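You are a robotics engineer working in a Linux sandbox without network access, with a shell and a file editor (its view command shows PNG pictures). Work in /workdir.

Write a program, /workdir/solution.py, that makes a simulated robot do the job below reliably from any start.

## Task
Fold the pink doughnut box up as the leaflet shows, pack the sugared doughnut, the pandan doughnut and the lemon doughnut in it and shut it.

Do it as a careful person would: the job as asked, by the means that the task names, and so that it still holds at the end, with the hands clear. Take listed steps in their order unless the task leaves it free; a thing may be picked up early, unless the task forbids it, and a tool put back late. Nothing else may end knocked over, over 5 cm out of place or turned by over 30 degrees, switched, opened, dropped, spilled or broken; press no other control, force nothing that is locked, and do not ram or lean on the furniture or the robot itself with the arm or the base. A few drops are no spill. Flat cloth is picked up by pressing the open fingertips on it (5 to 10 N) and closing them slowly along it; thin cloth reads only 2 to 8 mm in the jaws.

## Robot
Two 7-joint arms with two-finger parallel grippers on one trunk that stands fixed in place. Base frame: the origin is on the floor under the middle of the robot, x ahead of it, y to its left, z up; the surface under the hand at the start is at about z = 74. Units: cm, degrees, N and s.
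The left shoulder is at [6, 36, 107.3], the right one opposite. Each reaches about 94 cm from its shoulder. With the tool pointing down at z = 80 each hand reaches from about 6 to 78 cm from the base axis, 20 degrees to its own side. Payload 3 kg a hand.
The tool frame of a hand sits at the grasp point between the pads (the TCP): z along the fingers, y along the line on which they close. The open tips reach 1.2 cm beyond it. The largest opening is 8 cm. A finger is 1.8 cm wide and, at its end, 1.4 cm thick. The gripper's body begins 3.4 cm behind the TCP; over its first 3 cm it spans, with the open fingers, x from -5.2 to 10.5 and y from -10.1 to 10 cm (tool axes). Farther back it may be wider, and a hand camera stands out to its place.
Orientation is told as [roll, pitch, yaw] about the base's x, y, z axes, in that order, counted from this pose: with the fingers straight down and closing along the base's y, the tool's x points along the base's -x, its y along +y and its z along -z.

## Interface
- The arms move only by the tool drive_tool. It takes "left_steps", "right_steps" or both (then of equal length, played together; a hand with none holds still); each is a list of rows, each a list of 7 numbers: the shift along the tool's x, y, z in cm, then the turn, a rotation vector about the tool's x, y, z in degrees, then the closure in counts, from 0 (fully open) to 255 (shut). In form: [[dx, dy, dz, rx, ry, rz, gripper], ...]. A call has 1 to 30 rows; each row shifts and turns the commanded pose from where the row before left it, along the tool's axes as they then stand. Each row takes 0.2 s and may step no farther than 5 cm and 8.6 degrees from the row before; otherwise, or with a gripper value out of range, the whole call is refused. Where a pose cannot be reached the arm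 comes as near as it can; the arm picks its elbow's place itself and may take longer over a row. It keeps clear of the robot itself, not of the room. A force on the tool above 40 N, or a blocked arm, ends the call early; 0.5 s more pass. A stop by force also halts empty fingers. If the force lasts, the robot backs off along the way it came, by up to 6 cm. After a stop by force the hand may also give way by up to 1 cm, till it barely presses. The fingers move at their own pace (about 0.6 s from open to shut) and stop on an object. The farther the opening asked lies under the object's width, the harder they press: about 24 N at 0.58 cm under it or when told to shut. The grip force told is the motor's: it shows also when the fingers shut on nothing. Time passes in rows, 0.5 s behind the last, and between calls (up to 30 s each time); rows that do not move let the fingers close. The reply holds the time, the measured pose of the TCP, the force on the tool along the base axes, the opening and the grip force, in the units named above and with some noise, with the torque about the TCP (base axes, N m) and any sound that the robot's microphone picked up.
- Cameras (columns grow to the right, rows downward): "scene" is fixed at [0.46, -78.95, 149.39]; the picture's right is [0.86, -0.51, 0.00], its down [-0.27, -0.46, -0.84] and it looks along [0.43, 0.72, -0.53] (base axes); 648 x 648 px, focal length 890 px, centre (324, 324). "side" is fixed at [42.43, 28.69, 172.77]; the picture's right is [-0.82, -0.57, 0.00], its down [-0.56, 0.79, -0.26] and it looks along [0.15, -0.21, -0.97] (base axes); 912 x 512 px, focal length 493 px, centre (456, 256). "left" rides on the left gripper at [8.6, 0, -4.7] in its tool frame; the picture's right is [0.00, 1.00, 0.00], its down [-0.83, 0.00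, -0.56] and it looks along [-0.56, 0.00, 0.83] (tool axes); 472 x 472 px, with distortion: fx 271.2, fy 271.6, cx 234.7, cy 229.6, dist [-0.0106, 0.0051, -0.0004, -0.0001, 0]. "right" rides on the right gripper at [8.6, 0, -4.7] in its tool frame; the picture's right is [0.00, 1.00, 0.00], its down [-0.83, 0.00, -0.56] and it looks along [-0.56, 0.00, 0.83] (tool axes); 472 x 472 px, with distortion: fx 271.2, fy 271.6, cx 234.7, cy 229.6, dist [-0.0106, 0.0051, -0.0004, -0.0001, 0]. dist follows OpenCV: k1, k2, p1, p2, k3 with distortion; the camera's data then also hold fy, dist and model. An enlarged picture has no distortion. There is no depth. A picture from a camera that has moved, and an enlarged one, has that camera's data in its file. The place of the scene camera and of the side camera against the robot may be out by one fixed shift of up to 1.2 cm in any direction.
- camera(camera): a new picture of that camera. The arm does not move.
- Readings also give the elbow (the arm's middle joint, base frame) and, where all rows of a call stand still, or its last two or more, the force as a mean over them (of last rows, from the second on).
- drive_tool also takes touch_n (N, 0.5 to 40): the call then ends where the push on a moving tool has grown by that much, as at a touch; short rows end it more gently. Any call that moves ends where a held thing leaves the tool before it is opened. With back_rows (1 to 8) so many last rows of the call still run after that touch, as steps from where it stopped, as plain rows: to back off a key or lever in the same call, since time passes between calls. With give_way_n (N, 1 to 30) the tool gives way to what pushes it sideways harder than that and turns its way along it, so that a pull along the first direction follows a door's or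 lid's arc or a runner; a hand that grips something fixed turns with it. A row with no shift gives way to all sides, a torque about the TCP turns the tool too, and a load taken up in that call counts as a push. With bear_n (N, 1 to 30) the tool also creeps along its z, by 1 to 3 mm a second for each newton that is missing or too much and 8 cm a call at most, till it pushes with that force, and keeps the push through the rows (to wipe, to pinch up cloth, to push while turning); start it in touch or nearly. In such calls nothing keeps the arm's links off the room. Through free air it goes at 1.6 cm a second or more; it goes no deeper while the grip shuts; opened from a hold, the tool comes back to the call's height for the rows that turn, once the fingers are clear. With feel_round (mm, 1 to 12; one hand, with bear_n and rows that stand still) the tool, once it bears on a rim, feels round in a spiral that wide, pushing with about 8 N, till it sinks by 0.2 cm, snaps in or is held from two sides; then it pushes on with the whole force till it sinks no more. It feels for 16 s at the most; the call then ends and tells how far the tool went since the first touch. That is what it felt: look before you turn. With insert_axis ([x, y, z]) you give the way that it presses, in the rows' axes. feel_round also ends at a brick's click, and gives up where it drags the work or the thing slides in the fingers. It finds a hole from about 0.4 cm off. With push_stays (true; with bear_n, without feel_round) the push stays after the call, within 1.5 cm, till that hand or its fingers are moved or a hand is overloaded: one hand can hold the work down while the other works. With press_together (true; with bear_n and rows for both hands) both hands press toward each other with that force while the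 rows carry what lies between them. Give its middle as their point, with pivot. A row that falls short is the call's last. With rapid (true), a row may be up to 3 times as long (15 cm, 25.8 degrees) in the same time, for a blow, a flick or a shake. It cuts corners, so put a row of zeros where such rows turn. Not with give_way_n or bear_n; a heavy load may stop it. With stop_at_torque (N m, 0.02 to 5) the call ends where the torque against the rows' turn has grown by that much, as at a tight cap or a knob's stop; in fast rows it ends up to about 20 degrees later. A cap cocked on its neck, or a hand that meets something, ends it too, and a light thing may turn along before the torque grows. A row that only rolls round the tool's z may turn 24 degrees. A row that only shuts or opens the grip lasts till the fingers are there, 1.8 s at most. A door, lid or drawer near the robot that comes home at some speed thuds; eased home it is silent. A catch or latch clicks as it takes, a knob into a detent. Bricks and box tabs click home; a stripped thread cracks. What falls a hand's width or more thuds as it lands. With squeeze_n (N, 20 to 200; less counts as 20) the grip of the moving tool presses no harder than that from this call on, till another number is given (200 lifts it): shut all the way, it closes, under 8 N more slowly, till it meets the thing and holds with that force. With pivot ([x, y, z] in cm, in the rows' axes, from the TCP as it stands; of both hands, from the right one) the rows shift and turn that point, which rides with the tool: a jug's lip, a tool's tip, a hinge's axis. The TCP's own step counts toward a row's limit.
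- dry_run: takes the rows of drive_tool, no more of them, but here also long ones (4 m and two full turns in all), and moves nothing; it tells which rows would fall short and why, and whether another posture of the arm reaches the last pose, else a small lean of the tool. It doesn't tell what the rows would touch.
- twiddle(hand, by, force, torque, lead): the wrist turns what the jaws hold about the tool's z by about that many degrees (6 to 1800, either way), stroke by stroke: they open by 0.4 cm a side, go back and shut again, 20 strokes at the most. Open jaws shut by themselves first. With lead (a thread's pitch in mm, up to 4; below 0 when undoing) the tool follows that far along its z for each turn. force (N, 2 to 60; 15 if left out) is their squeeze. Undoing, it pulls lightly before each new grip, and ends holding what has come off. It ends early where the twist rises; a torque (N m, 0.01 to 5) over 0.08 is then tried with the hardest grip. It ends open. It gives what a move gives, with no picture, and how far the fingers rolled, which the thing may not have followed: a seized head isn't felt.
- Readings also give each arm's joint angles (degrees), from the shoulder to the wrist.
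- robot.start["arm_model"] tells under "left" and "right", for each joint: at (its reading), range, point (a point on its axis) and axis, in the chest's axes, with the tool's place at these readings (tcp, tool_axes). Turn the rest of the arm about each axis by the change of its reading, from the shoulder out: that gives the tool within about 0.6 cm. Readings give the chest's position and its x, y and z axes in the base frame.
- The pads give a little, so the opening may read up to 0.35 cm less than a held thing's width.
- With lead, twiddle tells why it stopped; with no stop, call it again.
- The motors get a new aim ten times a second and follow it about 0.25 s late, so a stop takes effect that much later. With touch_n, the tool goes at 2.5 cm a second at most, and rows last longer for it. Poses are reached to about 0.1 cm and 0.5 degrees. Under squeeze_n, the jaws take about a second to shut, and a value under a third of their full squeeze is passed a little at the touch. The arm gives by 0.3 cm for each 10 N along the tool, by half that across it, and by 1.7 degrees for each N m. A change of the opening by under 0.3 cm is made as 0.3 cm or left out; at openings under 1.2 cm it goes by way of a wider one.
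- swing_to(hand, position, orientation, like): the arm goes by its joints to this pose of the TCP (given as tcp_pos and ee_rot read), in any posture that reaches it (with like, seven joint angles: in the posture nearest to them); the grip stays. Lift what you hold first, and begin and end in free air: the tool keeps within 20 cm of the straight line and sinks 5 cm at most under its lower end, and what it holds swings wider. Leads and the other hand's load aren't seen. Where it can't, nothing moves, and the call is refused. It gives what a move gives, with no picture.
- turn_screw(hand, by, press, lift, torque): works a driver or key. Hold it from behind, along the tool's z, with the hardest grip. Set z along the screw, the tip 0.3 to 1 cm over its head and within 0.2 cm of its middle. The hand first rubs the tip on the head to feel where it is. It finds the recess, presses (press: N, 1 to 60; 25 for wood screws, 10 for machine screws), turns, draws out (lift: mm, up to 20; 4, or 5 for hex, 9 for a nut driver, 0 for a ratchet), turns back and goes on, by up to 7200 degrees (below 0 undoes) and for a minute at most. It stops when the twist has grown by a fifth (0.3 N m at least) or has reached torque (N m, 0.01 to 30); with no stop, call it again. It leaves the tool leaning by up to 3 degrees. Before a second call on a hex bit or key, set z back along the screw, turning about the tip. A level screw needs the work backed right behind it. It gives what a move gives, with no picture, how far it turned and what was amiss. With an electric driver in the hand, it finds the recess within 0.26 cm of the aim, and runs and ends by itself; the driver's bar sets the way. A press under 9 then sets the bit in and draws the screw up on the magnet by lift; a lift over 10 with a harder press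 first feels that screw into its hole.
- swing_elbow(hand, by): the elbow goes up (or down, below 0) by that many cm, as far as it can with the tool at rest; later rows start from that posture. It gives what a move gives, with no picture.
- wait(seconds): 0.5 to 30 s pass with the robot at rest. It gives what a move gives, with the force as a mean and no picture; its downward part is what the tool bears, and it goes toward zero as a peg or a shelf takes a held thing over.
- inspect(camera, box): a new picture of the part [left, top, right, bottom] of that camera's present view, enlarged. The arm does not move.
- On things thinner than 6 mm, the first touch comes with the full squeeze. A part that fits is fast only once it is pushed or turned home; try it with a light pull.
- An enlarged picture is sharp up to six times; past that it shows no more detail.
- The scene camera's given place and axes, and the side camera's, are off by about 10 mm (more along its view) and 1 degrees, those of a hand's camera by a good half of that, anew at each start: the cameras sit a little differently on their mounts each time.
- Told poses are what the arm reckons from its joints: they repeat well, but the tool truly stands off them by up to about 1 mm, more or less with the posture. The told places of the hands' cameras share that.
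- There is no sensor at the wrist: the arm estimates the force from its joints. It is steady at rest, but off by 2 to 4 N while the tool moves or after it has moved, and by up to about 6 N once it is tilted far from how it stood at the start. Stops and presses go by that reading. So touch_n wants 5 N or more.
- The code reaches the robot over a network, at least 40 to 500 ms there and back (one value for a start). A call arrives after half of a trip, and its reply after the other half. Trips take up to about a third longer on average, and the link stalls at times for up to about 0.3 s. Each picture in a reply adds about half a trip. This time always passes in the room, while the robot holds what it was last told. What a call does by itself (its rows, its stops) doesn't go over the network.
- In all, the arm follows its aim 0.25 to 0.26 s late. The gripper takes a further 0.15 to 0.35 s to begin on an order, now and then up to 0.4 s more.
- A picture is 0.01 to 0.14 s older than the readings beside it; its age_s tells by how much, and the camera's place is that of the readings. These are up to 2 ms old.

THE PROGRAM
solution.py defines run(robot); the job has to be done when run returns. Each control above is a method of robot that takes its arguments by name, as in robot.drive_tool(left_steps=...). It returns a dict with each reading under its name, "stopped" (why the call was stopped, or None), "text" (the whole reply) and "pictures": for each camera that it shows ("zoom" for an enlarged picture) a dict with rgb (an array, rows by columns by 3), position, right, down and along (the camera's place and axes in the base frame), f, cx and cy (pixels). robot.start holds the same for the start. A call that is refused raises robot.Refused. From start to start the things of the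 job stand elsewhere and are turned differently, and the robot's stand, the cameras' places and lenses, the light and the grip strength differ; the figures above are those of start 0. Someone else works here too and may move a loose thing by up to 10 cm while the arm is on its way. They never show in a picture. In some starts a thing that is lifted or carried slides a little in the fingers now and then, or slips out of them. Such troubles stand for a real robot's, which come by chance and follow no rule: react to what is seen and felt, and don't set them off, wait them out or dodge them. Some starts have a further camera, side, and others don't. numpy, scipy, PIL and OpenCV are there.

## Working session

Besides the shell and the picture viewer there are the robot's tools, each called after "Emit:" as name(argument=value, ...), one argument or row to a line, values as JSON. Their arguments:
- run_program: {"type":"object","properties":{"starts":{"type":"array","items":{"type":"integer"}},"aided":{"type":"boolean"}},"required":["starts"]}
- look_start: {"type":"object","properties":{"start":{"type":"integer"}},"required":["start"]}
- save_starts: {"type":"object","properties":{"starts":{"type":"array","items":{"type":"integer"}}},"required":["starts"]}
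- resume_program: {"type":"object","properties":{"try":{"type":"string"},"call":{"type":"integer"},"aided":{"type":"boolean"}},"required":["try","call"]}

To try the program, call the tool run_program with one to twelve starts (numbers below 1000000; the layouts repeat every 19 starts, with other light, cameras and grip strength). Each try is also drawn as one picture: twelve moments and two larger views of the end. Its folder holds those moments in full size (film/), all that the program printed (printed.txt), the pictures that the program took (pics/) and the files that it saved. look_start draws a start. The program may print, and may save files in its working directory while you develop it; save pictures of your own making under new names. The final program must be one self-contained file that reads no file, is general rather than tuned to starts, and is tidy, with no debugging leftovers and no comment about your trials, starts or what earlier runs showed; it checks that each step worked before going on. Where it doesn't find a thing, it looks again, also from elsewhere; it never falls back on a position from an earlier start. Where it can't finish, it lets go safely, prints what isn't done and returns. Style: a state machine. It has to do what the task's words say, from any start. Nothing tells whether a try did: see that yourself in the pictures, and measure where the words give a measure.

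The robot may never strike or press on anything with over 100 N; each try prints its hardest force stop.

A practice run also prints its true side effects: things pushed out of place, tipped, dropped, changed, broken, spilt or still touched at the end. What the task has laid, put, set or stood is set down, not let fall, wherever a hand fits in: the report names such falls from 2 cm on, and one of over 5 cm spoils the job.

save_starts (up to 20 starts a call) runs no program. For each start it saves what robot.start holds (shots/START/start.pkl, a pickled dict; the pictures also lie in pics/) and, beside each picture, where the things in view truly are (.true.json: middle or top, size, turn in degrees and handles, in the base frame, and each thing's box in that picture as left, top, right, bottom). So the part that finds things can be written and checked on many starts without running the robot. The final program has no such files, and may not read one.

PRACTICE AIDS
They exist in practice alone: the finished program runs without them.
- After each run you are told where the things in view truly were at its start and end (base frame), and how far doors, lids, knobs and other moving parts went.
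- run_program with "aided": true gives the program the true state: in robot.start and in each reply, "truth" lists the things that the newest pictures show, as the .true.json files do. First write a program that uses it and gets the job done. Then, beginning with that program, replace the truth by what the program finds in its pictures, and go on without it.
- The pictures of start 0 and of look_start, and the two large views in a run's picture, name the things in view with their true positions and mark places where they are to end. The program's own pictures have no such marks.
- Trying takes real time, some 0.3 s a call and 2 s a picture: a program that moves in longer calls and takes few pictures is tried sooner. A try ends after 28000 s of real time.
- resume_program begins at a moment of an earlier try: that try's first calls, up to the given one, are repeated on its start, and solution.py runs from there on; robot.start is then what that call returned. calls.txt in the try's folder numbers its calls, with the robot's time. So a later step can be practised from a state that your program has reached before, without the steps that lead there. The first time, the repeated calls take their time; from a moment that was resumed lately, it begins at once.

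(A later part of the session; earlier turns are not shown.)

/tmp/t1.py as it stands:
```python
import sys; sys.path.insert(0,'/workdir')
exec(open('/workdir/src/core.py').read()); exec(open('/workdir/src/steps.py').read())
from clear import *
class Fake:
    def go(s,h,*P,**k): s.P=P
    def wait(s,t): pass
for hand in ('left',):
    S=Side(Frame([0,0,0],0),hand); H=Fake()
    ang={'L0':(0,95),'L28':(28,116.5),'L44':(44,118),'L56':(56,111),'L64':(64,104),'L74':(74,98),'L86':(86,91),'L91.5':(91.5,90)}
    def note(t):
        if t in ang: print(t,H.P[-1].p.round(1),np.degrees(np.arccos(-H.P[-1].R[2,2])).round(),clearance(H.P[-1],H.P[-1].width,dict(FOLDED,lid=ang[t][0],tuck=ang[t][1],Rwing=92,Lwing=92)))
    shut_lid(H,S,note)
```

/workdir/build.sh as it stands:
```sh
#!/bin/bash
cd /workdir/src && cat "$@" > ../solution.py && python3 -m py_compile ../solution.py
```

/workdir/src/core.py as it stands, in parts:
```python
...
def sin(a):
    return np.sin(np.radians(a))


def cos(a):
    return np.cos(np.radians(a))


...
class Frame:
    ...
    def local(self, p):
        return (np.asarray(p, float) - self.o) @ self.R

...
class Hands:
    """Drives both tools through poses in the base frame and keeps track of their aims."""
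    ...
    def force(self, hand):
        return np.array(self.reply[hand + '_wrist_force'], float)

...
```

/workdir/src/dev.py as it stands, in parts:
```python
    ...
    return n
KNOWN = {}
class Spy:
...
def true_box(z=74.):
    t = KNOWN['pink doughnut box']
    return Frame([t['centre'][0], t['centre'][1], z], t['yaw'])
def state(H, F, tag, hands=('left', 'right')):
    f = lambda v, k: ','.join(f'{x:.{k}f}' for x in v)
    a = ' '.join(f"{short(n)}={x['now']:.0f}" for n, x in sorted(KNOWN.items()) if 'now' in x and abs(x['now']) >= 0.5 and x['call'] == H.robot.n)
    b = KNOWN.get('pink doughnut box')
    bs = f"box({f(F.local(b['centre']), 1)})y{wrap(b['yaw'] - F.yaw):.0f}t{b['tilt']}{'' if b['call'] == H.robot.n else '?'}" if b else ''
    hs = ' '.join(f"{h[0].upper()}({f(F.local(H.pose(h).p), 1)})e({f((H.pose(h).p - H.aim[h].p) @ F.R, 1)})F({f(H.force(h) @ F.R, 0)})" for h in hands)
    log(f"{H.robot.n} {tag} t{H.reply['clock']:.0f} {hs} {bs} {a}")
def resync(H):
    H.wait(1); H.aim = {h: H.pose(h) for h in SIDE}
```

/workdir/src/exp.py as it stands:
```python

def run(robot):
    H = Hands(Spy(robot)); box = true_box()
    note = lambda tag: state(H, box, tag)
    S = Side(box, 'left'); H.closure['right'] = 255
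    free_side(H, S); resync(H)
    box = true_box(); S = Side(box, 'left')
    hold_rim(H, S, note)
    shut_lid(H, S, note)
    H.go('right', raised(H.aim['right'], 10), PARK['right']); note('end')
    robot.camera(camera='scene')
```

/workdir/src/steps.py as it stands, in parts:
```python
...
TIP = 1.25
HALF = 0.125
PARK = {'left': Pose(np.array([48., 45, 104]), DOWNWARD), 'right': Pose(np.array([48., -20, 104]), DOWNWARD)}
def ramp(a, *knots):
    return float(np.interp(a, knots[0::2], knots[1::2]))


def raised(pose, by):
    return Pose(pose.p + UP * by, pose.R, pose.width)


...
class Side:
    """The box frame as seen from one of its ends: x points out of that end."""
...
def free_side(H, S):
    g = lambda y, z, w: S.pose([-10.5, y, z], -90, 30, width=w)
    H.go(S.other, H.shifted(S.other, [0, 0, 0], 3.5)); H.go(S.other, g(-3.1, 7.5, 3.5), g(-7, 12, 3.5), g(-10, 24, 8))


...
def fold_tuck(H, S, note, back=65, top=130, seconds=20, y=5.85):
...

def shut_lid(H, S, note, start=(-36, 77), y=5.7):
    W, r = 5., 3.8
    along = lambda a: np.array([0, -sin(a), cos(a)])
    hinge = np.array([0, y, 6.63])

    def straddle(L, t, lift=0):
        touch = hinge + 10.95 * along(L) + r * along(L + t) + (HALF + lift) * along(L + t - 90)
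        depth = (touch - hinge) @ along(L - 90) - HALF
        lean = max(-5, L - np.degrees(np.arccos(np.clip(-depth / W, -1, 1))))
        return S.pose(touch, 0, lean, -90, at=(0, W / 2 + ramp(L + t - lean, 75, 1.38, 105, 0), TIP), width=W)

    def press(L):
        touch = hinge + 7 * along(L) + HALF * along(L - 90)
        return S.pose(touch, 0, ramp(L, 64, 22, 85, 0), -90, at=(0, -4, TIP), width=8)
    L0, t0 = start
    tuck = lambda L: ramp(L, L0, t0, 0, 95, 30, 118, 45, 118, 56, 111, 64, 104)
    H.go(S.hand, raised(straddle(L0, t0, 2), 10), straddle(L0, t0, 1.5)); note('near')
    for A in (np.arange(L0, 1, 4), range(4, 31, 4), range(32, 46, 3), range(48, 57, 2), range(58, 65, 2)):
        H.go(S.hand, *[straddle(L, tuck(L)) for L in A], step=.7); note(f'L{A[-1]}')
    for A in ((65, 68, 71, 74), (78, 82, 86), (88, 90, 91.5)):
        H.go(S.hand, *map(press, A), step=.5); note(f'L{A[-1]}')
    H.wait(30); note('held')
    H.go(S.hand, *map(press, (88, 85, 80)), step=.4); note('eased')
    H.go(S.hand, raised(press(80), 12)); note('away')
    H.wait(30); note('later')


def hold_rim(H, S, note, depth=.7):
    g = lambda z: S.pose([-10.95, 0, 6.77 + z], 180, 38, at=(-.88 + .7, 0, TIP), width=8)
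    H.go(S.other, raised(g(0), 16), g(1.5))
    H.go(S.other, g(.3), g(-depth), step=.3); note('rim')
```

Emit:
resume_program(
  try="runs/049_start5",
  call=188,
  aided=true,
)

```text
start 5: the program crashed; ended at 800 s after 13 calls; force stops 1, the hardest at 50 N; side effects: donut box lid is still touched; donut box right side is still touched; donut box right roll is still touched; donut box flap is still touched; picture: runs/051_start5/film.png
truly, at the start (base frame, cm): pink doughnut box middle [43.1, 25.9, 74.1], turned -90.0 degrees; sugared doughnut middle [41.5, -21.7, 76.3], turned -46.0 degrees; pink doughnut box inside top [43.5, 25.9, 74.3], turned -90.0 degrees; pandan doughnut middle [47.8, -15.5, 76.3], turned -46.0 degrees; lemon doughnut middle [54.1, -9.4, 76.3], turned -46.0 degrees; pink doughnut box front wall middle [34.2, 25.8, 74.1], turned to 0.0 degrees (shut 90.0, open 0.0); pink doughnut box back wall middle [52.0, 25.9, 74.1], turned to -0.0 degrees (shut 90.0, open 0.0); pink doughnut box left outer wall middle [43.0, 40.0, 74.1], turned to -0.0 degrees (shut 90.0, open 0.0); serving board middle [47.8, -15.5, 74.6], turned -46.0 degrees; pink doughnut box left front ear middle [34.3, 38.8, 74.1], turned to -0.0 degrees (shut 90.0, open 0.0); pink doughnut box left back ear middle [51.8, 38.9, 74.1], turned to 0.0 degrees (shut 90.0, open 0.0); pink doughnut box left wall top middle [43.0, 43.5, 74.1], turned to 0.0 degrees (shut 90.0, open 0.0); pink doughnut box right outer wall middle [43.2, 11.8, 74.1], turned to -0.0 degrees (shut 90.0, open 0.0); pink doughnut box left inner wall middle [43.0, 47.1, 74.1], turned to 0.0 degrees (shut 90.0, open 0.0); pink doughnut box right front ear middle [34.4,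 12.8, 74.1], turned to -0.0 degrees (shut 90.0, open 0.0); pink doughnut box lid middle [60.7, 25.9, 74.1], turned to -0.0 degrees (shut 90.0, open 0.0)
truly, at the end (base frame, cm): pink doughnut box middle [49.7, 24.6, 74.1], turned -86.0 degrees; sugared doughnut middle [41.5, -21.7, 76.3], turned -46.0 degrees; pink doughnut box inside top [50.1, 24.6, 74.3], turned -86.0 degrees; pandan doughnut middle [47.8, -15.5, 76.3], turned -46.0 degrees; lemon doughnut middle [54.1, -9.4, 76.3], turned -46.0 degrees; pink doughnut box right wall top middle [50.5, 14.2, 80.7], turned to 82.7 degrees (shut 90.0, open 0.0); pink doughnut box tuck flap middle [45.1, 24.3, 86.5], turned to 81.3 degrees (shut 90.0, open 0.0); pink doughnut box right lid wing middle [50.3, 15.0, 82.8], turned to 90.3 degrees (shut 90.0, open 0.0); pink doughnut box right outer wall middle [50.5, 13.8, 77.4], turned to 89.9 degrees (shut 90.0, open 0.0); pink doughnut box lid middle [51.3, 24.7, 84.5], turned to 44.6 degrees (shut 90.0, open 0.0); pink doughnut box right inner wall middle [50.5, 14.5, 77.5], turned to 96.6 degrees (shut 90.0, open 0.0); pink doughnut box right back ear middle [53.6, 14.4, 77.2], turned to 89.6 degrees (shut 90.0, open 0.0); pink doughnut box front wall middle [44.1, 24.2, 77.4], turned to 89.9 degrees (shut 90.0, open 0.0); pink doughnut box left lid wing middle [48.9, 34.2, 82.8], turned to 92.8 degrees (shut 90.0, open 0.0); pink doughnut box back wall middle [55.3, 25.0, 77.4], turned to 91.1 degrees (shut 90.0, open 0.0); pink doughnut box left wall top middle [49.0, 35.1, 80.7], turned to 87.3 degrees (shut 90.0, open 0.0)
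truly, parts that move: pink doughnut box front wall turns from 90 (shut) to 0 (open) degrees: 0 at the start, 0 to 90 on the way, 89.9 at the end; pink doughnut box back wall turns from 90 (shut) to 0 (open) degrees: -0 at the start, -0 to 91.2 on the way, 91.1 at the end; pink doughnut box left outer wall turns from 90 (shut) to 0 (open) degrees: -0 at the start, -0 to -0 on the way, -0 at the end; pink doughnut box left front ear turns from 90 (shut) to 0 (open) degrees: -0 at the start, -0 to -0 on the way, -0 at the end; pink doughnut box left back ear turns from 90 (shut) to 0 (open) degrees: 0 at the start, 0 to 0 on the way, 0 at the end; pink doughnut box left wall top turns from 90 (shut) to 0 (open) degrees: 0 at the start, 0 to 87.3 on the way, 87.3 at the end; pink doughnut box right outer wall turns from 90 (shut) to 0 (open) degrees: -0 at the start, -0 to 90.4 on the way, 89.9 at the end; pink doughnut box left inner wall turns from 90 (shut) to 0 (open) degrees: 0 at the start, 0 to 92.1 on the way, 92.1 at the end
Traceback (most recent call last):
  File "solution.py", line 490, in run
    shut_lid(H, S, note)
    ~~~~~~~~^^^^^^^^^^^^
  File "solution.py", line 471, in shut_lid
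    H.go(S.hand, *map(press, A), step=.5); note(f'L{A[-1]}')
    ~~~~^^^^^^^^^^^^^^^^^^^^^^^^^^^^^^^^^
  File "solution.py", line 135, in go
    self.move({hand: poses}, **options)
    ~~~~~~~~~^^^^^^^^^^^^^^^^^^^^^^^^^^
  File "solution.py", line 126, in move
    raise Trouble(stopped or 'a pose is out of reach')
<run_path>.Trouble: stopped in row 7 (left hand): the force on the tool passed its limit at 50 N (the readings are from after the stop); the commanded pose is now the measured one
```

```bash
cd /workdir && ./lg 280 | sed -E 's/ ([LR](backE|frontE|outer)=(89|90|91))//g; s/ [LR](inner|top)=[0-9]+//g'
```

```text
5 rim t778 L(-19.8,-1.8,30.1)e(-0.0,-0.0,0.0)F(-1,-1,0) R(11.8,0.1,7.6)e(-0.1,0.1,0.6)F(4,-0,13) box(0.0,0.0,0.1)y0t0 back=89 front=90 Lwing=93 lid=-36 Rwing=90 tuck=77
6 near t781 L(0.0,14.8,20.3)e(0.0,-0.1,-0.0)F(-2,-1,-0) R(11.8,0.1,7.6)e(-0.1,0.1,0.6)F(3,-2,13) box(0.0,0.0,0.1)y0t0 back=89 front=90 Lwing=93 lid=-36 Rwing=90 tuck=77
7 L0 t786 L(-0.1,4.7,18.5)e(-0.1,-0.0,0.1)F(-0,-0,3) R(11.8,0.1,7.5)e(-0.1,0.1,0.6)F(4,-0,13) box(0.0,0.0,0.1)y0t0 back=91 front=90 Lwing=93 lid=2 Rwing=90 tuck=93
8 L28 t789 L(-0.0,0.7,14.4)e(-0.0,-0.1,0.1)F(-1,-3,4) R(11.8,0.1,7.5)e(-0.1,0.1,0.6)F(4,-0,12) box(0.0,0.0,0.1)y0t0 back=91 front=90 Lwing=93 lid=23 Rwing=90 tuck=116
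9 L44 t792 L(-0.1,-0.7,12.3)e(-0.1,0.0,0.1)F(-2,-1,5) R(11.8,0.1,7.5)e(-0.0,0.1,0.6)F(2,-0,10) box(-0.1,-0.3,0.1)y1t0 back=91 front=90 Lwing=93 lid=38 Rwing=90 tuck=122
10 L56 t794 L(-0.1,-2.2,11.0)e(-0.1,-0.0,0.1)F(-1,-0,2) R(11.8,0.1,7.5)e(-0.0,0.1,0.5)F(2,0,10) box(-0.2,-0.5,0.2)y3t0 back=91 front=90 Lwing=93 lid=51 Rwing=90 tuck=120
   ! 11 stopped in row 3 (left hand): the held thing left the tool; the commanded pose is now the measured one
12 L64 t797 L(-0.0,-3.3,9.9)e(-0.0,-0.1,0.0)F(-4,-1,4) R(11.8,0.1,7.5)e(-0.0,0.1,0.5)F(1,-1,11) box(-0.2,-0.6,0.1)y3t0 back=91 front=90 Lwing=93 lid=60 Rwing=90 tuck=116
   ! 13 stopped in row 7 (left hand): the force on the tool passed its limit at 50 N (the readings are from after the stop); the commanded pose is now the measured one
```

```bash
cd /workdir && python3 - <<'EOF'
s=open('src/steps.py').read()
a=s.index('def shut_lid'); b=s.index('def hold_rim')
s=s[:a]+'''def shut_lid(H, S, note, start=(-36, 77), y=5.55, x=-3):
    W, r, LAST = 5., 3., 68
    along = lambda a: np.array([0, -sin(a), cos(a)])
    hinge = np.array([x, y, 6.63])
    L0, t0 = start
    tuck = lambda L: ramp(L, L0, t0, 0, 95, 30, 114, 56, 114, LAST, 104)

    def straddle(L, lift=0):
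        t = tuck(L)
        touch = hinge + 10.95 * along(L) + r * along(L + t) + (HALF + lift) * along(L + t - 90)
        depth = HALF - (touch - hinge) @ along(L - 90)
        lean = max(-5, L - np.degrees(np.arcsin(min(1, depth / W))))
        return S.pose(touch, 0, lean, -90, at=(0, W / 2 + ramp(L + t - lean, 75, 1.38, 105, 0), TIP), width=W), lean

    pose, leaned = straddle(LAST)
    tip = S.box.local(pose.p + pose.R @ [0, -S.k * W / 2, TIP])
    radius = np.hypot(*(tip - hinge)[1:])

    def press(L):
        touch = hinge + (radius + ramp(L, LAST, 0, 90, 1)) * along(L) + HALF * along(L - 90)
        return S.pose(touch, 0, ramp(L, LAST, leaned, 78, 2, 88, -5), -90, at=(0, -W / 2, TIP), width=W)
    H.go(S.hand, raised(straddle(L0, 2)[0], 10), straddle(L0, 1.5)[0]); note('near')
    for A in (np.arange(L0, 1, 4), range(4, 31, 4), range(32, 46, 3), range(48, 57, 2), range(58, LAST + 1, 2)):
        H.go(S.hand, *[straddle(L)[0] for L in A], step=.7); note(f'L{A[-1]}')
    for A in ((70, 72, 74, 76), (78, 82, 86), (88, 90, 92)):
        H.go(S.hand, *map(press, A), step=.5); note(f'L{A[-1]}')
    H.wait(30); note('held')
    H.go(S.hand, *[raised(press(92), z) for z in (.5, 1, 1.5)], step=.3); note('eased')
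    H.go(S.hand, raised(press(92), 14)); note('away')
    H.wait(30); note('later')


'''+s[b:]
s=s.replace("def hold_rim(H, S, note, depth=.7)","def hold_rim(H, S, note, depth=.95)")
open('src/steps.py','w').write(s)
EOF
sed -i "s/^    ang=.*/    ang={'L0':(0,95),'L28':(28,112.7),'L44':(44,114),'L56':(56,114),'L68':(68,104),'L76':(76,97),'L86':(86,91),'L92':(92,90)}/" /tmp/t1.py; sed -i 's/y=5.55/y=5.55/' src/steps.py; python3 /tmp/t1.py; ./build.sh core.py dev.py steps.py exp.py
```

```text
L0 [ 3.   5.4 18.5] 5.0 tip/tuck:-0.0
L28 [ 3.   1.  15.1] 5.0 tip/tuck:0.1
L44 [ 3.  -1.  13.4] 8.0 tip/tuck:0.1
L56 [ 3.  -2.3 11.9] 20.0 tip/tuck:0.1
L68 [ 3.  -3.6 10.1] 30.0 tip/tuck:0.1 tip/front:0.6 tip/lid:0.9
L76 [ 3.  -4.5  9.5] 8.0 tip/lid:-0.0
L86 [ 3.  -5.   8.7] 4.0 tip/lid:-0.0
L92 [ 3.  -5.2  7.9] 5.0 tip/lid:-0.2
```

Emit:
resume_program(
  try="runs/049_start5",
  call=188,
  aided=true,
)

```text
start 5: the program crashed; ended at 801 s after 13 calls; force stops 0; side effects: donut box lid is still touched; donut box right side is still touched; donut box right roll is still touched; picture: runs/052_start5/film.png
truly, at the start (base frame, cm): pink doughnut box middle [43.1, 25.9, 74.1], turned -90.0 degrees; sugared doughnut middle [41.5, -21.7, 76.3], turned -46.0 degrees; pink doughnut box inside top [43.5, 25.9, 74.3], turned -90.0 degrees; pandan doughnut middle [47.8, -15.5, 76.3], turned -46.0 degrees; lemon doughnut middle [54.1, -9.4, 76.3], turned -46.0 degrees; pink doughnut box front wall middle [34.2, 25.8, 74.1], turned to 0.0 degrees (shut 90.0, open 0.0); pink doughnut box back wall middle [52.0, 25.9, 74.1], turned to -0.0 degrees (shut 90.0, open 0.0); pink doughnut box left outer wall middle [43.0, 40.0, 74.1], turned to -0.0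 degrees (shut 90.0, open 0.0); serving board middle [47.8, -15.5, 74.6], turned -46.0 degrees; pink doughnut box left front ear middle [34.3, 38.8, 74.1], turned to -0.0 degrees (shut 90.0, open 0.0); pink doughnut box left back ear middle [51.8, 38.9, 74.1], turned to 0.0 degrees (shut 90.0, open 0.0); pink doughnut box left wall top middle [43.0, 43.5, 74.1], turned to 0.0 degrees (shut 90.0, open 0.0); pink doughnut box right outer wall middle [43.2, 11.8, 74.1], turned to -0.0 degrees (shut 90.0, open 0.0); pink doughnut box left inner wall middle [43.0, 47.1, 74.1], turned to 0.0 degrees (shut 90.0, open 0.0); pink doughnut box right front ear middle [34.4, 12.8, 74.1], turned to -0.0 degrees (shut 90.0, open 0.0); pink doughnut box lid middle [60.7, 25.9, 74.1], turned to -0.0 degrees (shut 90.0, open 0.0)
truly, at the end (base frame, cm): pink doughnut box middle [50.7, 25.2, 74.1], turned -89.0 degrees; sugared doughnut middle [41.5, -21.7, 76.3], turned -46.0 degrees; pink doughnut box inside top [51.1, 25.2, 74.3], turned -89.0 degrees; pandan doughnut middle [47.8, -15.5, 76.3], turned -46.0 degrees; lemon doughnut middle [54.1, -9.4, 76.3], turned -46.0 degrees; pink doughnut box right wall top middle [50.9, 14.8, 80.7], turned to 82.7 degrees (shut 90.0, open 0.0); pink doughnut box right lid wing middle [50.6, 15.5, 79.3], turned to 90.4 degrees (shut 90.0, open 0.0); pink doughnut box right outer wall middle [51.0, 14.4, 77.4], turned to 90.4 degrees (shut 90.0, open 0.0); pink doughnut box right inner wall middle [50.9, 15.1, 77.5], turned to 96.6 degrees (shut 90.0, open 0.0); pink doughnut box tuck flap middle [45.4, 25.1, 79.8], turned to 99.7 degrees (shut 90.0, open 0.0); pink doughnut box right back ear middle [54.0, 14.8, 77.2], turned to 90.0 degrees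 (shut 90.0, open 0.0); pink doughnut box lid middle [50.8, 25.2, 81.7], turned to 78.0 degrees (shut 90.0, open 0.0); pink doughnut box front wall middle [45.0, 25.1, 77.4], turned to 89.8 degrees (shut 90.0, open 0.0); pink doughnut box back wall middle [56.3, 25.3, 77.4], turned to 91.2 degrees (shut 90.0, open 0.0); pink doughnut box left lid wing middle [50.1, 34.8, 79.3], turned to 92.8 degrees (shut 90.0, open 0.0); pink doughnut box left wall top middle [50.5, 35.7, 80.7], turned to 87.3 degrees (shut 90.0, open 0.0)
truly, parts that move: pink doughnut box front wall turns from 90 (shut) to 0 (open) degrees: 0 at the start, 0 to 90 on the way, 89.8 at the end; pink doughnut box back wall turns from 90 (shut) to 0 (open) degrees: -0 at the start, -0 to 91.2 on the way, 91.2 at the end; pink doughnut box left outer wall turns from 90 (shut) to 0 (open) degrees: -0 at the start, -0 to -0 on the way, -0 at the end; pink doughnut box left front ear turns from 90 (shut) to 0 (open) degrees: -0 at the start, -0 to -0 on the way, -0 at the end; pink doughnut box left back ear turns from 90 (shut) to 0 (open) degrees: 0 at the start, 0 to 0 on the way, 0 at the end; pink doughnut box left wall top turns from 90 (shut) to 0 (open) degrees: 0 at the start, 0 to 87.3 on the way, 87.3 at the end; pink doughnut box right outer wall turns from 90 (shut) to 0 (open) degrees: -0 at the start, -0 to 90.4 on the way, 90.4 at the end; pink doughnut box left inner wall turns from 90 (shut) to 0 (open) degrees: 0 at the start, 0 to 92.1 on the way, 92.1 at the end
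Traceback (most recent call last):
  File "solution.py", line 495, in run
    shut_lid(H, S, note)
    ~~~~~~~~^^^^^^^^^^^^
  File "solution.py", line 476, in shut_lid
    H.go(S.hand, *map(press, A), step=.5); note(f'L{A[-1]}')
    ~~~~^^^^^^^^^^^^^^^^^^^^^^^^^^^^^^^^^
  File "solution.py", line 135, in go
    self.move({hand: poses}, **options)
    ~~~~~~~~~^^^^^^^^^^^^^^^^^^^^^^^^^^
  File "solution.py", line 126, in move
    raise Trouble(stopped or 'a pose is out of reach')
<run_path>.Trouble: a pose is out of reach
```

```bash
cd /workdir && ./lg 280 | sed -E 's/ ([LR](backE|frontE|outer)=(89|90|91))//g; s/ [LR](inner|top)=[0-9]+//g'
```

```text
5 rim t778 L(-19.8,-1.8,30.1)e(-0.0,-0.0,0.0)F(-2,-1,0) R(11.7,0.0,7.6)e(-0.1,0.0,0.9)F(4,-2,20) box(0.0,0.0,0.1)y0t0 back=89 front=90 lid=-36 Rwing=90 tuck=77
6 near t782 L(3.0,15.2,19.6)e(-0.0,-0.0,-0.1)F(-2,-1,1) R(11.7,0.1,7.6)e(-0.1,0.1,0.9)F(4,-2,20) box(0.0,0.0,0.1)y0t0 back=89 front=90 Lwing=93 lid=-36 Rwing=90 tuck=77
7 L0 t787 L(2.9,5.3,18.5)e(-0.1,-0.1,-0.0)F(0,-1,5) R(11.8,0.1,7.6)e(-0.1,0.1,0.9)F(4,-1,19) box(0.0,0.0,0.1)y0t0 back=91 front=90 Lwing=93 lid=4 Rwing=90 tuck=93
8 L28 t790 L(3.0,0.9,15.2)e(-0.0,-0.1,0.1)F(-3,-5,8) R(11.8,0.1,7.6)e(-0.1,0.1,0.9)F(4,-1,19) box(0.0,0.0,0.1)y0t0 back=91 front=90 Lwing=93 lid=34 Rwing=90 tuck=115
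9 L44 t793 L(2.9,-1.0,13.3)e(-0.1,0.0,-0.1)F(-3,1,3) R(11.8,0.1,7.6)e(-0.1,0.1,0.9)F(4,-1,18) box(0.0,0.0,0.2)y0t0 back=91 front=90 Lwing=93 lid=36 Rwing=90 tuck=119
10 L56 t795 L(2.9,-2.3,11.8)e(-0.1,0.0,-0.0)F(-3,-0,4) R(11.8,0.1,7.5)e(-0.1,0.1,0.9)F(5,-0,18) box(0.0,0.0,0.1)y0t0 back=91 front=90 Lwing=93 lid=45 Rwing=90 tuck=114
11 L68 t797 L(3.0,-3.6,10.1)e(-0.0,0.1,-0.0)F(-1,0,4) R(11.8,0.1,7.5)e(-0.1,0.1,0.8)F(4,-0,18) box(0.0,0.0,0.1)y0t0 back=91 front=90 Lwing=93 lid=60 Rwing=90 tuck=108
12 L76 t799 L(2.9,-4.6,9.4)e(-0.1,-0.1,-0.2)F(-2,-3,3) R(11.9,0.1,7.5)e(-0.0,0.1,0.8)F(4,-0,17) box(-0.0,-0.1,0.1)y1t0 back=91 front=90 Lwing=93 lid=76 Rwing=90 tuck=101
   ! 13 left hand out of reach, approached as far as the arm can: row 2 (row 2: joint 5, 6 at its end (1 is at the shoulder); short by 0.3 cm and 3.0 degrees)
```

```bash
cd /workdir && tail -22 runs/052_start5/printed.txt | grep -E "joint|elbow"; tail -22 runs/049_start5/printed.txt | grep -E "joint|elbow"; python3 - <<'EOF'
import pickle
s=pickle.load(open('shots/5/start.pkl','rb'))
print(s['left_joint angles'],s['right_joint angles'],s['chest position'])
print(s['arm_model']['left'])
for i in range(19):
    s=pickle.load(open(f'shots/{i}/start.pkl','rb')); print(i,s['chest position'],s['left_joint angles'],s['right_joint angles'])
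EOF
```

```text
[5.1, -31.9, 5.4, 148.9, 3.0, 62.8, 8.2] [10.9, 7.0, 4.7, 110.4, -0.7, 62.6, 16.0] [0.02, -0.01, 107.29]
{'at': [5.15, -31.89, 5.43, 148.94, 3.04, 62.84, 8.17], 'range': [[-164.0, 164.0], [-99.0, 99.0], [-164.0, 164.0], [6.0, 174.0], [-164.0, 164.0], [-33.0, 179.0], [-209.0, 119.0]], 'point': [[6.0, 36.0, 0.0], [6.0, 36.0, 0.0], [-10.63, 37.5, 26.83], [-3.75, 36.09, 31.17], [33.72, 30.16, 20.99], [33.72, 30.16, 20.99], [42.43, 28.91, 10.3]], 'axis': [[0.0, 0.0, -1.0], [0.0898, 0.996, 0.0], [0.5262, -0.0474, -0.8491], [0.1694, 0.9843, 0.05], [-0.8807, 0.1284, 0.4559], [0.1458, 0.9893, 0.0029], [-0.0011, -0.0028, 1.0]], 'slides': [False, False, False, False, False, False, False], 'tcp': [42.44, 28.94, 0.3], 'tool_axes': [[-1.0, 0.0037, -0.0011], [0.0036, 1.0, 0.0028], [0.0011, 0.0028, -1.0]]}
0 [-0.02, 0.01, 107.29] [11.2, -17.3, 8.2, 143.1, 3.0, 54.0, 17.3] [14.0, -6.3, 5.4, 125.4, 0.7, 60.8, 19.0]
1 [-0.0, 0.02, 107.3] [0.2, -9.2, 3.7, 127.6, 0.7, 61.4, 3.7] [11.3, -6.9, 5.6, 137.9, 0.9, 49.0, 16.2]
2 [0.0, 0.0, 107.29] [26.6, 0.2, 8.7, 130.8, -0.1, 49.1, 35.3] [-3.9, -16.5, 0.7, 137.5, 0.3, 59.0, -3.4]
3 [-0.0, 0.01, 107.31] [18.9, -5.8, 4.8, 125.3, 0.5, 60.4, 23.4] [6.2, -8.3, 5.5, 129.4, 0.9, 58.8, 11.1]
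4 [0.01, 0.01, 107.3] [2.1, -6.5, 0.6, 132.4, 0.1, 54.0, 2.6] [11.7, -6.5, 5.5, 136.9, 0.8, 49.5, 16.6]
5 [0.02, -0.01, 107.29] [5.1, -31.9, 5.4, 148.9, 3.0, 62.8, 8.2] [10.9, 7.0, 4.7, 110.4, -0.7, 62.6, 16.0]
6 [-0.01, -0.0, 107.29] [1.7, -12.8, 4.7, 143.2, 1.4, 49.6, 5.4] [12.4, -11.5, 6.5, 130.1, 1.5, 61.3, 18.0]
7 [-0.01, 0.02, 107.31] [0.9, -12.7, 0.1, 139.1, 0.0, 53.5, 1.0] [17.3, 7.5, 4.8, 108.9, -0.8, 63.6, 22.3]
8 [-0.0, -0.01, 107.3] [14.4, -12.5, 6.2, 135.9, 1.6, 56.6, 19.7] [13.4, -12.4, 6.4, 136.8, 1.7, 55.5, 18.7]
9 [-0.02, 0.0, 107.3] [6.1, -10.0, 4.9, 142.8, 1.2, 47.1, 10.1] [19.2, 2.5, 4.8, 126.7, -0.3, 50.8, 24.1]
10 [0.02, -0.0, 107.3] [5.0, 5.5, 2.3, 114.1, -0.2, 60.3, 7.5] [7.0, 8.8, 4.8, 116.0, -0.9, 55.3, 12.2]
11 [-0.01, -0.0, 107.3] [-9.5, -12.5, -0.6, 134.3, -0.2, 58.3, -10.1] [16.1, 8.4, 5.8, 108.9, -0.9, 62.7, 22.2]
12 [0.01, 0.0, 107.28] [6.3, -9.9, 6.1, 143.3, 1.4, 46.6, 11.4] [5.3, 10.3, 1.4, 119.2, -0.3, 50.5, 6.9]
13 [-0.0, 0.02, 107.29] [4.9, 4.4, 4.3, 126.3, -0.4, 49.4, 9.5] [4.7, 2.8, 2.2, 113.9, -0.1, 63.4, 6.9]
14 [0.0, 0.01, 107.3] [11.3, 5.0, 5.4, 118.2, -0.7, 56.8, 17.0] [5.4, 3.6, -0.1, 113.1, 0.0, 63.2, 5.4]
15 [0.0, 0.01, 107.31] [7.1, 13.3, 4.7, 113.2, -1.3, 53.5, 12.5] [8.0, -15.1, 9.3, 143.2, 3.0, 51.8, 15.0]
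16 [-0.01, 0.01, 107.31] [-1.5, -19.9, 4.8, 146.1, 2.1, 53.7, 1.9] [19.3, 4.0, 5.1, 123.8, -0.5, 52.2, 24.7]
17 [0.0, 0.01, 107.3] [8.4, 12.9, 4.3, 106.6, -1.1, 60.6, 13.2] [4.7, 2.8, -0.2, 116.4, 0.1, 60.8, 4.5]
18 [-0.0, -0.0, 107.29] [5.1, -25.8, 6.5, 145.6, 3.3, 60.1, 9.4] [15.3, 16.0, 5.4, 108.1, -1.8, 56.0, 21.5]
```

```bash
cd /workdir && python3 - <<'EOF'
s=open('src/dev.py').read()
s=s.replace("""F({f(H.force(h) @ F.R, 0)})\"""","""F({f(H.force(h) @ F.R, 0)})" + (f"J({f(H.reply[h + '_joint angles'], 0)})" if JOINTS else '')""")
s=s.replace("KNOWN = {}","KNOWN = {}; JOINTS = True")
s=s.replace("abs(x['now']) >= 0.5 and","abs(x['now']) >= 1.5 and abs(x['now'] - 90) > (1.5 if n[18:] not in ('back wall', 'lid', 'tuck flap') else -1) and")
open('src/dev.py','w').write(s)
s=open('src/steps.py').read()
s=s.replace("np.degrees(np.arcsin(min(1, depth / W)))","np.degrees(np.arccos(min(1, depth / W)))")
open('src/steps.py','w').write(s)
EOF
python3 /tmp/t1.py
cat > src/exp.py <<'EOF'

def run(robot):
    H = Hands(Spy(robot)); box = true_box()
    note = lambda tag: state(H, box, tag, ['left'])
    S = Side(box, 'left'); H.closure['right'] = 255; note('start')
    fold_tuck(H, S, note)
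    free_side(H, S); resync(H)
    box = true_box(); S = Side(box, 'left')
    hold_rim(H, S, note)
    shut_lid(H, S, note)
    H.go('right', raised(H.aim['right'], 10), PARK['right']); note('end')
    robot.camera(camera='scene')
EOF
./build.sh core.py dev.py steps.py exp.py
```

```text
L0 [ 3.   5.4 18.5] 5.0 tip/tuck:-0.0
L28 [ 3.   1.  15.1] 5.0 tip/tuck:0.1
L44 [ 3.  -0.7 12.8] 5.0 tip/tuck:0.1 tip/lid:0.3 finger/tuck:0.6
L56 [ 3.  -1.7 11.1] 2.0 tip/lid:0.0 tip/tuck:0.1 finger/tuck:0.5
L68 [ 3.  -3.1  9.7] 16.0 tip/lid:0.0 tip/tuck:0.1 finger/tuck:0.8 tip/front:0.8
L76 [ 3.  -3.6  9.4] 5.0 tip/lid:0.0 tip/tuck:0.7
L86 [ 3.  -4.1  8.7] 4.0 tip/lid:-0.0
L92 [ 3.  -4.2  8. ] 5.0 tip/lid:-0.1
```

Emit:
resume_program(
  try="runs/049_start5",
  call=179,
  aided=true,
)

```text
start 5: the program ran to its end; ended at 874 s after 30 calls; force stops 0; side effects: none; picture: runs/053_start5/film.png
truly, at the start (base frame, cm): pink doughnut box middle [43.1, 25.9, 74.1], turned -90.0 degrees; sugared doughnut middle [41.5, -21.7, 76.3], turned -46.0 degrees; pink doughnut box inside top [43.5, 25.9, 74.3], turned -90.0 degrees; pandan doughnut middle [47.8, -15.5, 76.3], turned -46.0 degrees; lemon doughnut middle [54.1, -9.4, 76.3], turned -46.0 degrees; pink doughnut box front wall middle [34.2, 25.8, 74.1], turned to 0.0 degrees (shut 90.0, open 0.0); pink doughnut box back wall middle [52.0, 25.9, 74.1], turned to -0.0 degrees (shut 90.0, open 0.0); pink doughnut box left outer wall middle [43.0, 40.0, 74.1], turned to -0.0 degrees (shut 90.0, open 0.0); serving board middle [47.8, -15.5, 74.6], turned -46.0 degrees; pink doughnut box left front ear middle [34.3, 38.8, 74.1], turned to -0.0 degrees (shut 90.0, open 0.0); pink doughnut box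 left back ear middle [51.8, 38.9, 74.1], turned to 0.0 degrees (shut 90.0, open 0.0); pink doughnut box left wall top middle [43.0, 43.5, 74.1], turned to 0.0 degrees (shut 90.0, open 0.0); pink doughnut box right outer wall middle [43.2, 11.8, 74.1], turned to -0.0 degrees (shut 90.0, open 0.0); pink doughnut box left inner wall middle [43.0, 47.1, 74.1], turned to 0.0 degrees (shut 90.0, open 0.0); pink doughnut box right front ear middle [34.4, 12.8, 74.1], turned to -0.0 degrees (shut 90.0, open 0.0); pink doughnut box lid middle [60.7, 25.9, 74.1], turned to -0.0 degrees (shut 90.0, open 0.0)
truly, at the end (base frame, cm): pink doughnut box middle [50.6, 25.3, 74.1], turned -89.0 degrees; sugared doughnut middle [41.5, -21.7, 76.3], turned -46.0 degrees; pink doughnut box inside top [51.0, 25.3, 74.3], turned -89.0 degrees; pandan doughnut middle [47.8, -15.5, 76.3], turned -46.0 degrees; lemon doughnut middle [54.1, -9.4, 76.3], turned -46.0 degrees; pink doughnut box lid middle [50.6, 25.3, 80.5], turned to 90.9 degrees (shut 90.0, open 0.0); pink doughnut box right wall top middle [50.8, 14.7, 80.7], turned to 82.7 degrees (shut 90.0, open 0.0); pink doughnut box tuck flap middle [45.2, 25.1, 77.4], turned to 88.8 degrees (shut 90.0, open 0.0); pink doughnut box front wall middle [44.9, 25.1, 77.4], turned to 89.3 degrees (shut 90.0, open 0.0); pink doughnut box right lid wing middle [50.9, 15.6, 78.1], turned to 90.3 degrees (shut 90.0, open 0.0); pink doughnut box right inner wall middle [50.8, 15.1, 77.5], turned to 96.6 degrees (shut 90.0, open 0.0); pink doughnut box right outer wall middle [50.8, 14.4, 77.4], turned to 89.6 degrees (shut 90.0, open 0.0); pink doughnut box left wall top middle [50.3, 35.8, 80.7], turned to 87.3 degrees (shut 90.0, open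 0.0); pink doughnut box back wall middle [56.2, 25.4, 77.4], turned to 91.1 degrees (shut 90.0, open 0.0); pink doughnut box right back ear middle [53.9, 14.8, 77.2], turned to 89.5 degrees (shut 90.0, open 0.0); pink doughnut box left lid wing middle [50.4, 34.8, 78.1], turned to 92.8 degrees (shut 90.0, open 0.0)
truly, parts that move: pink doughnut box front wall turns from 90 (shut) to 0 (open) degrees: 0 at the start, 0 to 90.2 on the way, 89.3 at the end; pink doughnut box back wall turns from 90 (shut) to 0 (open) degrees: -0 at the start, -0 to 91.2 on the way, 91.1 at the end; pink doughnut box left outer wall turns from 90 (shut) to 0 (open) degrees: -0 at the start, -0 to 90.4 on the way, 89.6 at the end; pink doughnut box left front ear turns from 90 (shut) to 0 (open) degrees: -0 at the start, -0 to 90 on the way, 89.5 at the end; pink doughnut box left back ear turns from 90 (shut) to 0 (open) degrees: 0 at the start, 0 to 0 on the way, 0 at the end; pink doughnut box left wall top turns from 90 (shut) to 0 (open) degrees: 0 at the start, 0 to 88.4 on the way, 87.3 at the end; pink doughnut box right outer wall turns from 90 (shut) to 0 (open) degrees: -0 at the start, -0 to 90.4 on the way, 89.6 at the end; pink doughnut box left inner wall turns from 90 (shut) to 0 (open) degrees: 0 at the start, 0 to 92.1 on the way, 92.1 at the end
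```

```bash
cd /workdir && ./lg 280 | sed -E 's/ [LR](inner|top)=[0-9]+//g'
```

```text
0 start t719 L(-27.9,0.1,18.0)e(0.0,0.0,0.0)F(-1,-1,0)J(-77,5,56,140,-6,37,-16) box(0.0,0.0,0.1)y0t0 back=90 Lwing=93
3 pinch 0.28 t728 L(-4.1,5.9,22.2)e(-0.1,0.0,-0.0)F(-2,-2,0)J(-51,5,58,132,-7,45,-77) box(-0.0,-0.1,0.2)y0t0 back=90 Lwing=93
4 turn t731 L(-4.0,9.3,20.1)e(-0.0,0.1,0.3)F(-1,-2,9)J(-31,9,30,138,-76,4,-18) box(0.0,0.1,0.1)y0t0 back=84 Lwing=93 lid=-23 tuck=62
5 turn t735 L(-4.1,11.7,13.5)e(-0.1,0.2,0.2)F(-0,-2,1)J(-55,35,59,138,-164,46,51) box(-0.0,-0.1,0.1)y0t0 back=87 Lwing=93 lid=-61 tuck=128
6 held t756 L(-4.0,11.7,13.5)e(-0.0,0.1,0.2)F(-2,-2,1)J(-55,35,59,138,-164,46,51) box(-0.0,-0.1,0.1)y0t0 back=87 Lwing=93 lid=-61 tuck=129
7 eased t759 L(-4.1,9.9,18.7)e(-0.1,0.1,-0.1)F(0,-3,-1)J(-49,17,49,133,-112,10,13) box(-0.1,-0.1,0.2)y0t0 back=89 Lwing=93 lid=-39 tuck=78
9 away t765 L(-20.0,-2.0,30.0)e(-0.0,-0.0,-0.0)F(-2,-1,1)J(-4,-17,-8,142,-3,55,-54) box(-0.0,-0.1,0.2)y0t0 back=89 lid=-35 tuck=77
14 rim t778 L(-20.0,-1.9,30.0)e(-0.0,-0.0,0.0)F(-2,-1,1)J(-4,-17,-8,142,-3,55,-54) box(0.0,0.0,0.1)y0t0 back=89 lid=-35 tuck=77
15 near t781 L(3.0,15.2,19.8)e(0.0,0.0,0.1)F(-2,-1,1)J(10,23,4,106,-0,56,-77) box(0.0,0.0,0.1)y0t0 back=89 Lwing=93 lid=-35 tuck=77
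16 L0 t786 L(3.0,5.4,18.6)e(0.0,0.1,0.1)F(-0,-2,5)J(10,10,5,128,1,47,-75) box(-0.1,0.0,0.1)y0t0 back=91 Lwing=93 lid=3 tuck=91
17 L28 t790 L(3.0,1.0,15.2)e(0.0,-0.0,0.2)F(-3,-4,7)J(11,8,6,138,1,40,-74) box(-0.1,0.0,0.1)y0t0 back=91 Lwing=93 lid=32 tuck=113
18 L44 t793 L(2.9,-0.6,13.0)e(-0.1,0.1,0.2)F(-2,1,4)J(11,9,6,141,1,35,-74) box(-0.1,-0.2,0.2)y1t0 back=91 Lwing=93 lid=39 tuck=123
19 L56 t795 L(3.0,-1.7,11.3)e(0.0,0.0,0.2)F(-2,-2,8)J(12,8,5,148,-4,22,-69) box(-0.1,-0.2,0.1)y1t0 back=91 Lwing=93 lid=52 tuck=116
20 L68 t797 L(3.0,-3.0,9.7)e(0.0,0.1,0.1)F(-1,1,4)J(33,11,-20,154,-41,0,-35) box(-0.2,-0.2,0.1)y1t0 back=91 Lwing=93 lid=65 tuck=109
   ! 21 stopped in row 4 (left hand): the held thing left the tool; the commanded pose is now the measured one
22 L76 t800 L(3.0,-3.5,9.5)e(0.0,0.1,0.1)F(-2,1,4)J(11,9,7,152,-10,14,-63) box(-0.2,-0.3,0.1)y1t0 back=91 Lwing=93 lid=74 tuck=102
23 L86 t802 L(3.0,-4.0,8.7)e(0.0,0.1,0.1)F(-2,0,5)J(8,11,10,148,-2,24,-70) box(-0.2,-0.3,0.1)y1t0 back=91 Lwing=93 lid=84 tuck=95
24 L92 t803 L(3.0,-4.1,8.1)e(0.0,0.1,0.1)F(-2,1,5)J(8,12,10,147,-2,25,-70) box(-0.2,-0.3,0.1)y1t0 back=91 Lwing=93 lid=91 tuck=88
25 held t834 L(3.0,-4.2,8.1)e(-0.0,0.1,0.1)F(-2,-1,5)J(8,12,10,147,-2,25,-70) box(-0.2,-0.3,0.1)y2t0 back=91 Lwing=93 lid=91 tuck=88
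26 eased t836 L(3.0,-4.2,9.5)e(0.1,0.1,0.0)F(-2,-1,2)J(7,10,11,148,-1,27,-71) box(-0.2,-0.3,0.1)y2t0 back=91 Lwing=93 lid=91 tuck=88
27 away t838 L(3.0,-4.1,21.9)e(-0.0,0.1,-0.1)F(-1,-2,2)J(7,-8,12,145,4,48,-75) box(-0.2,-0.3,0.1)y2t0 back=91 lid=91 tuck=88
28 later t869 L(3.0,-4.1,21.9)e(-0.0,0.1,-0.1)F(-1,-2,2)J(7,-8,12,145,4,48,-75) box(-0.3,-0.3,0.1)y2t0 back=91 lid=91 tuck=89
29 end t874 L(3.0,-4.1,21.9)e(0.0,0.2,-0.1)F(-2,-1,0)J(7,-8,12,145,4,48,-75) box(-0.3,-0.3,0.1)y1t0 back=91 lid=91 tuck=89
```

```bash
cd /workdir && ls runs/053_start5/pics runs/053_start5/film | head -30; python3 -c "
from PIL import Image
im=Image.open('runs/053_start5/film.png'); print(im.size); im.crop((0,600,1280,1000)).save('/tmp/a.png')"
```

```text
runs/053_start5/film:
00_510s.png
01_539s.png
02_570s.png
03_600s.png
04_634s.png
05_669s.png
06_713s.png
07_756s.png
08_797s.png
09_869s.png
10_874s.png
11_874s.png

runs/053_start5/pics:
253_scene.json
253_scene.png
(1280, 1000)
```

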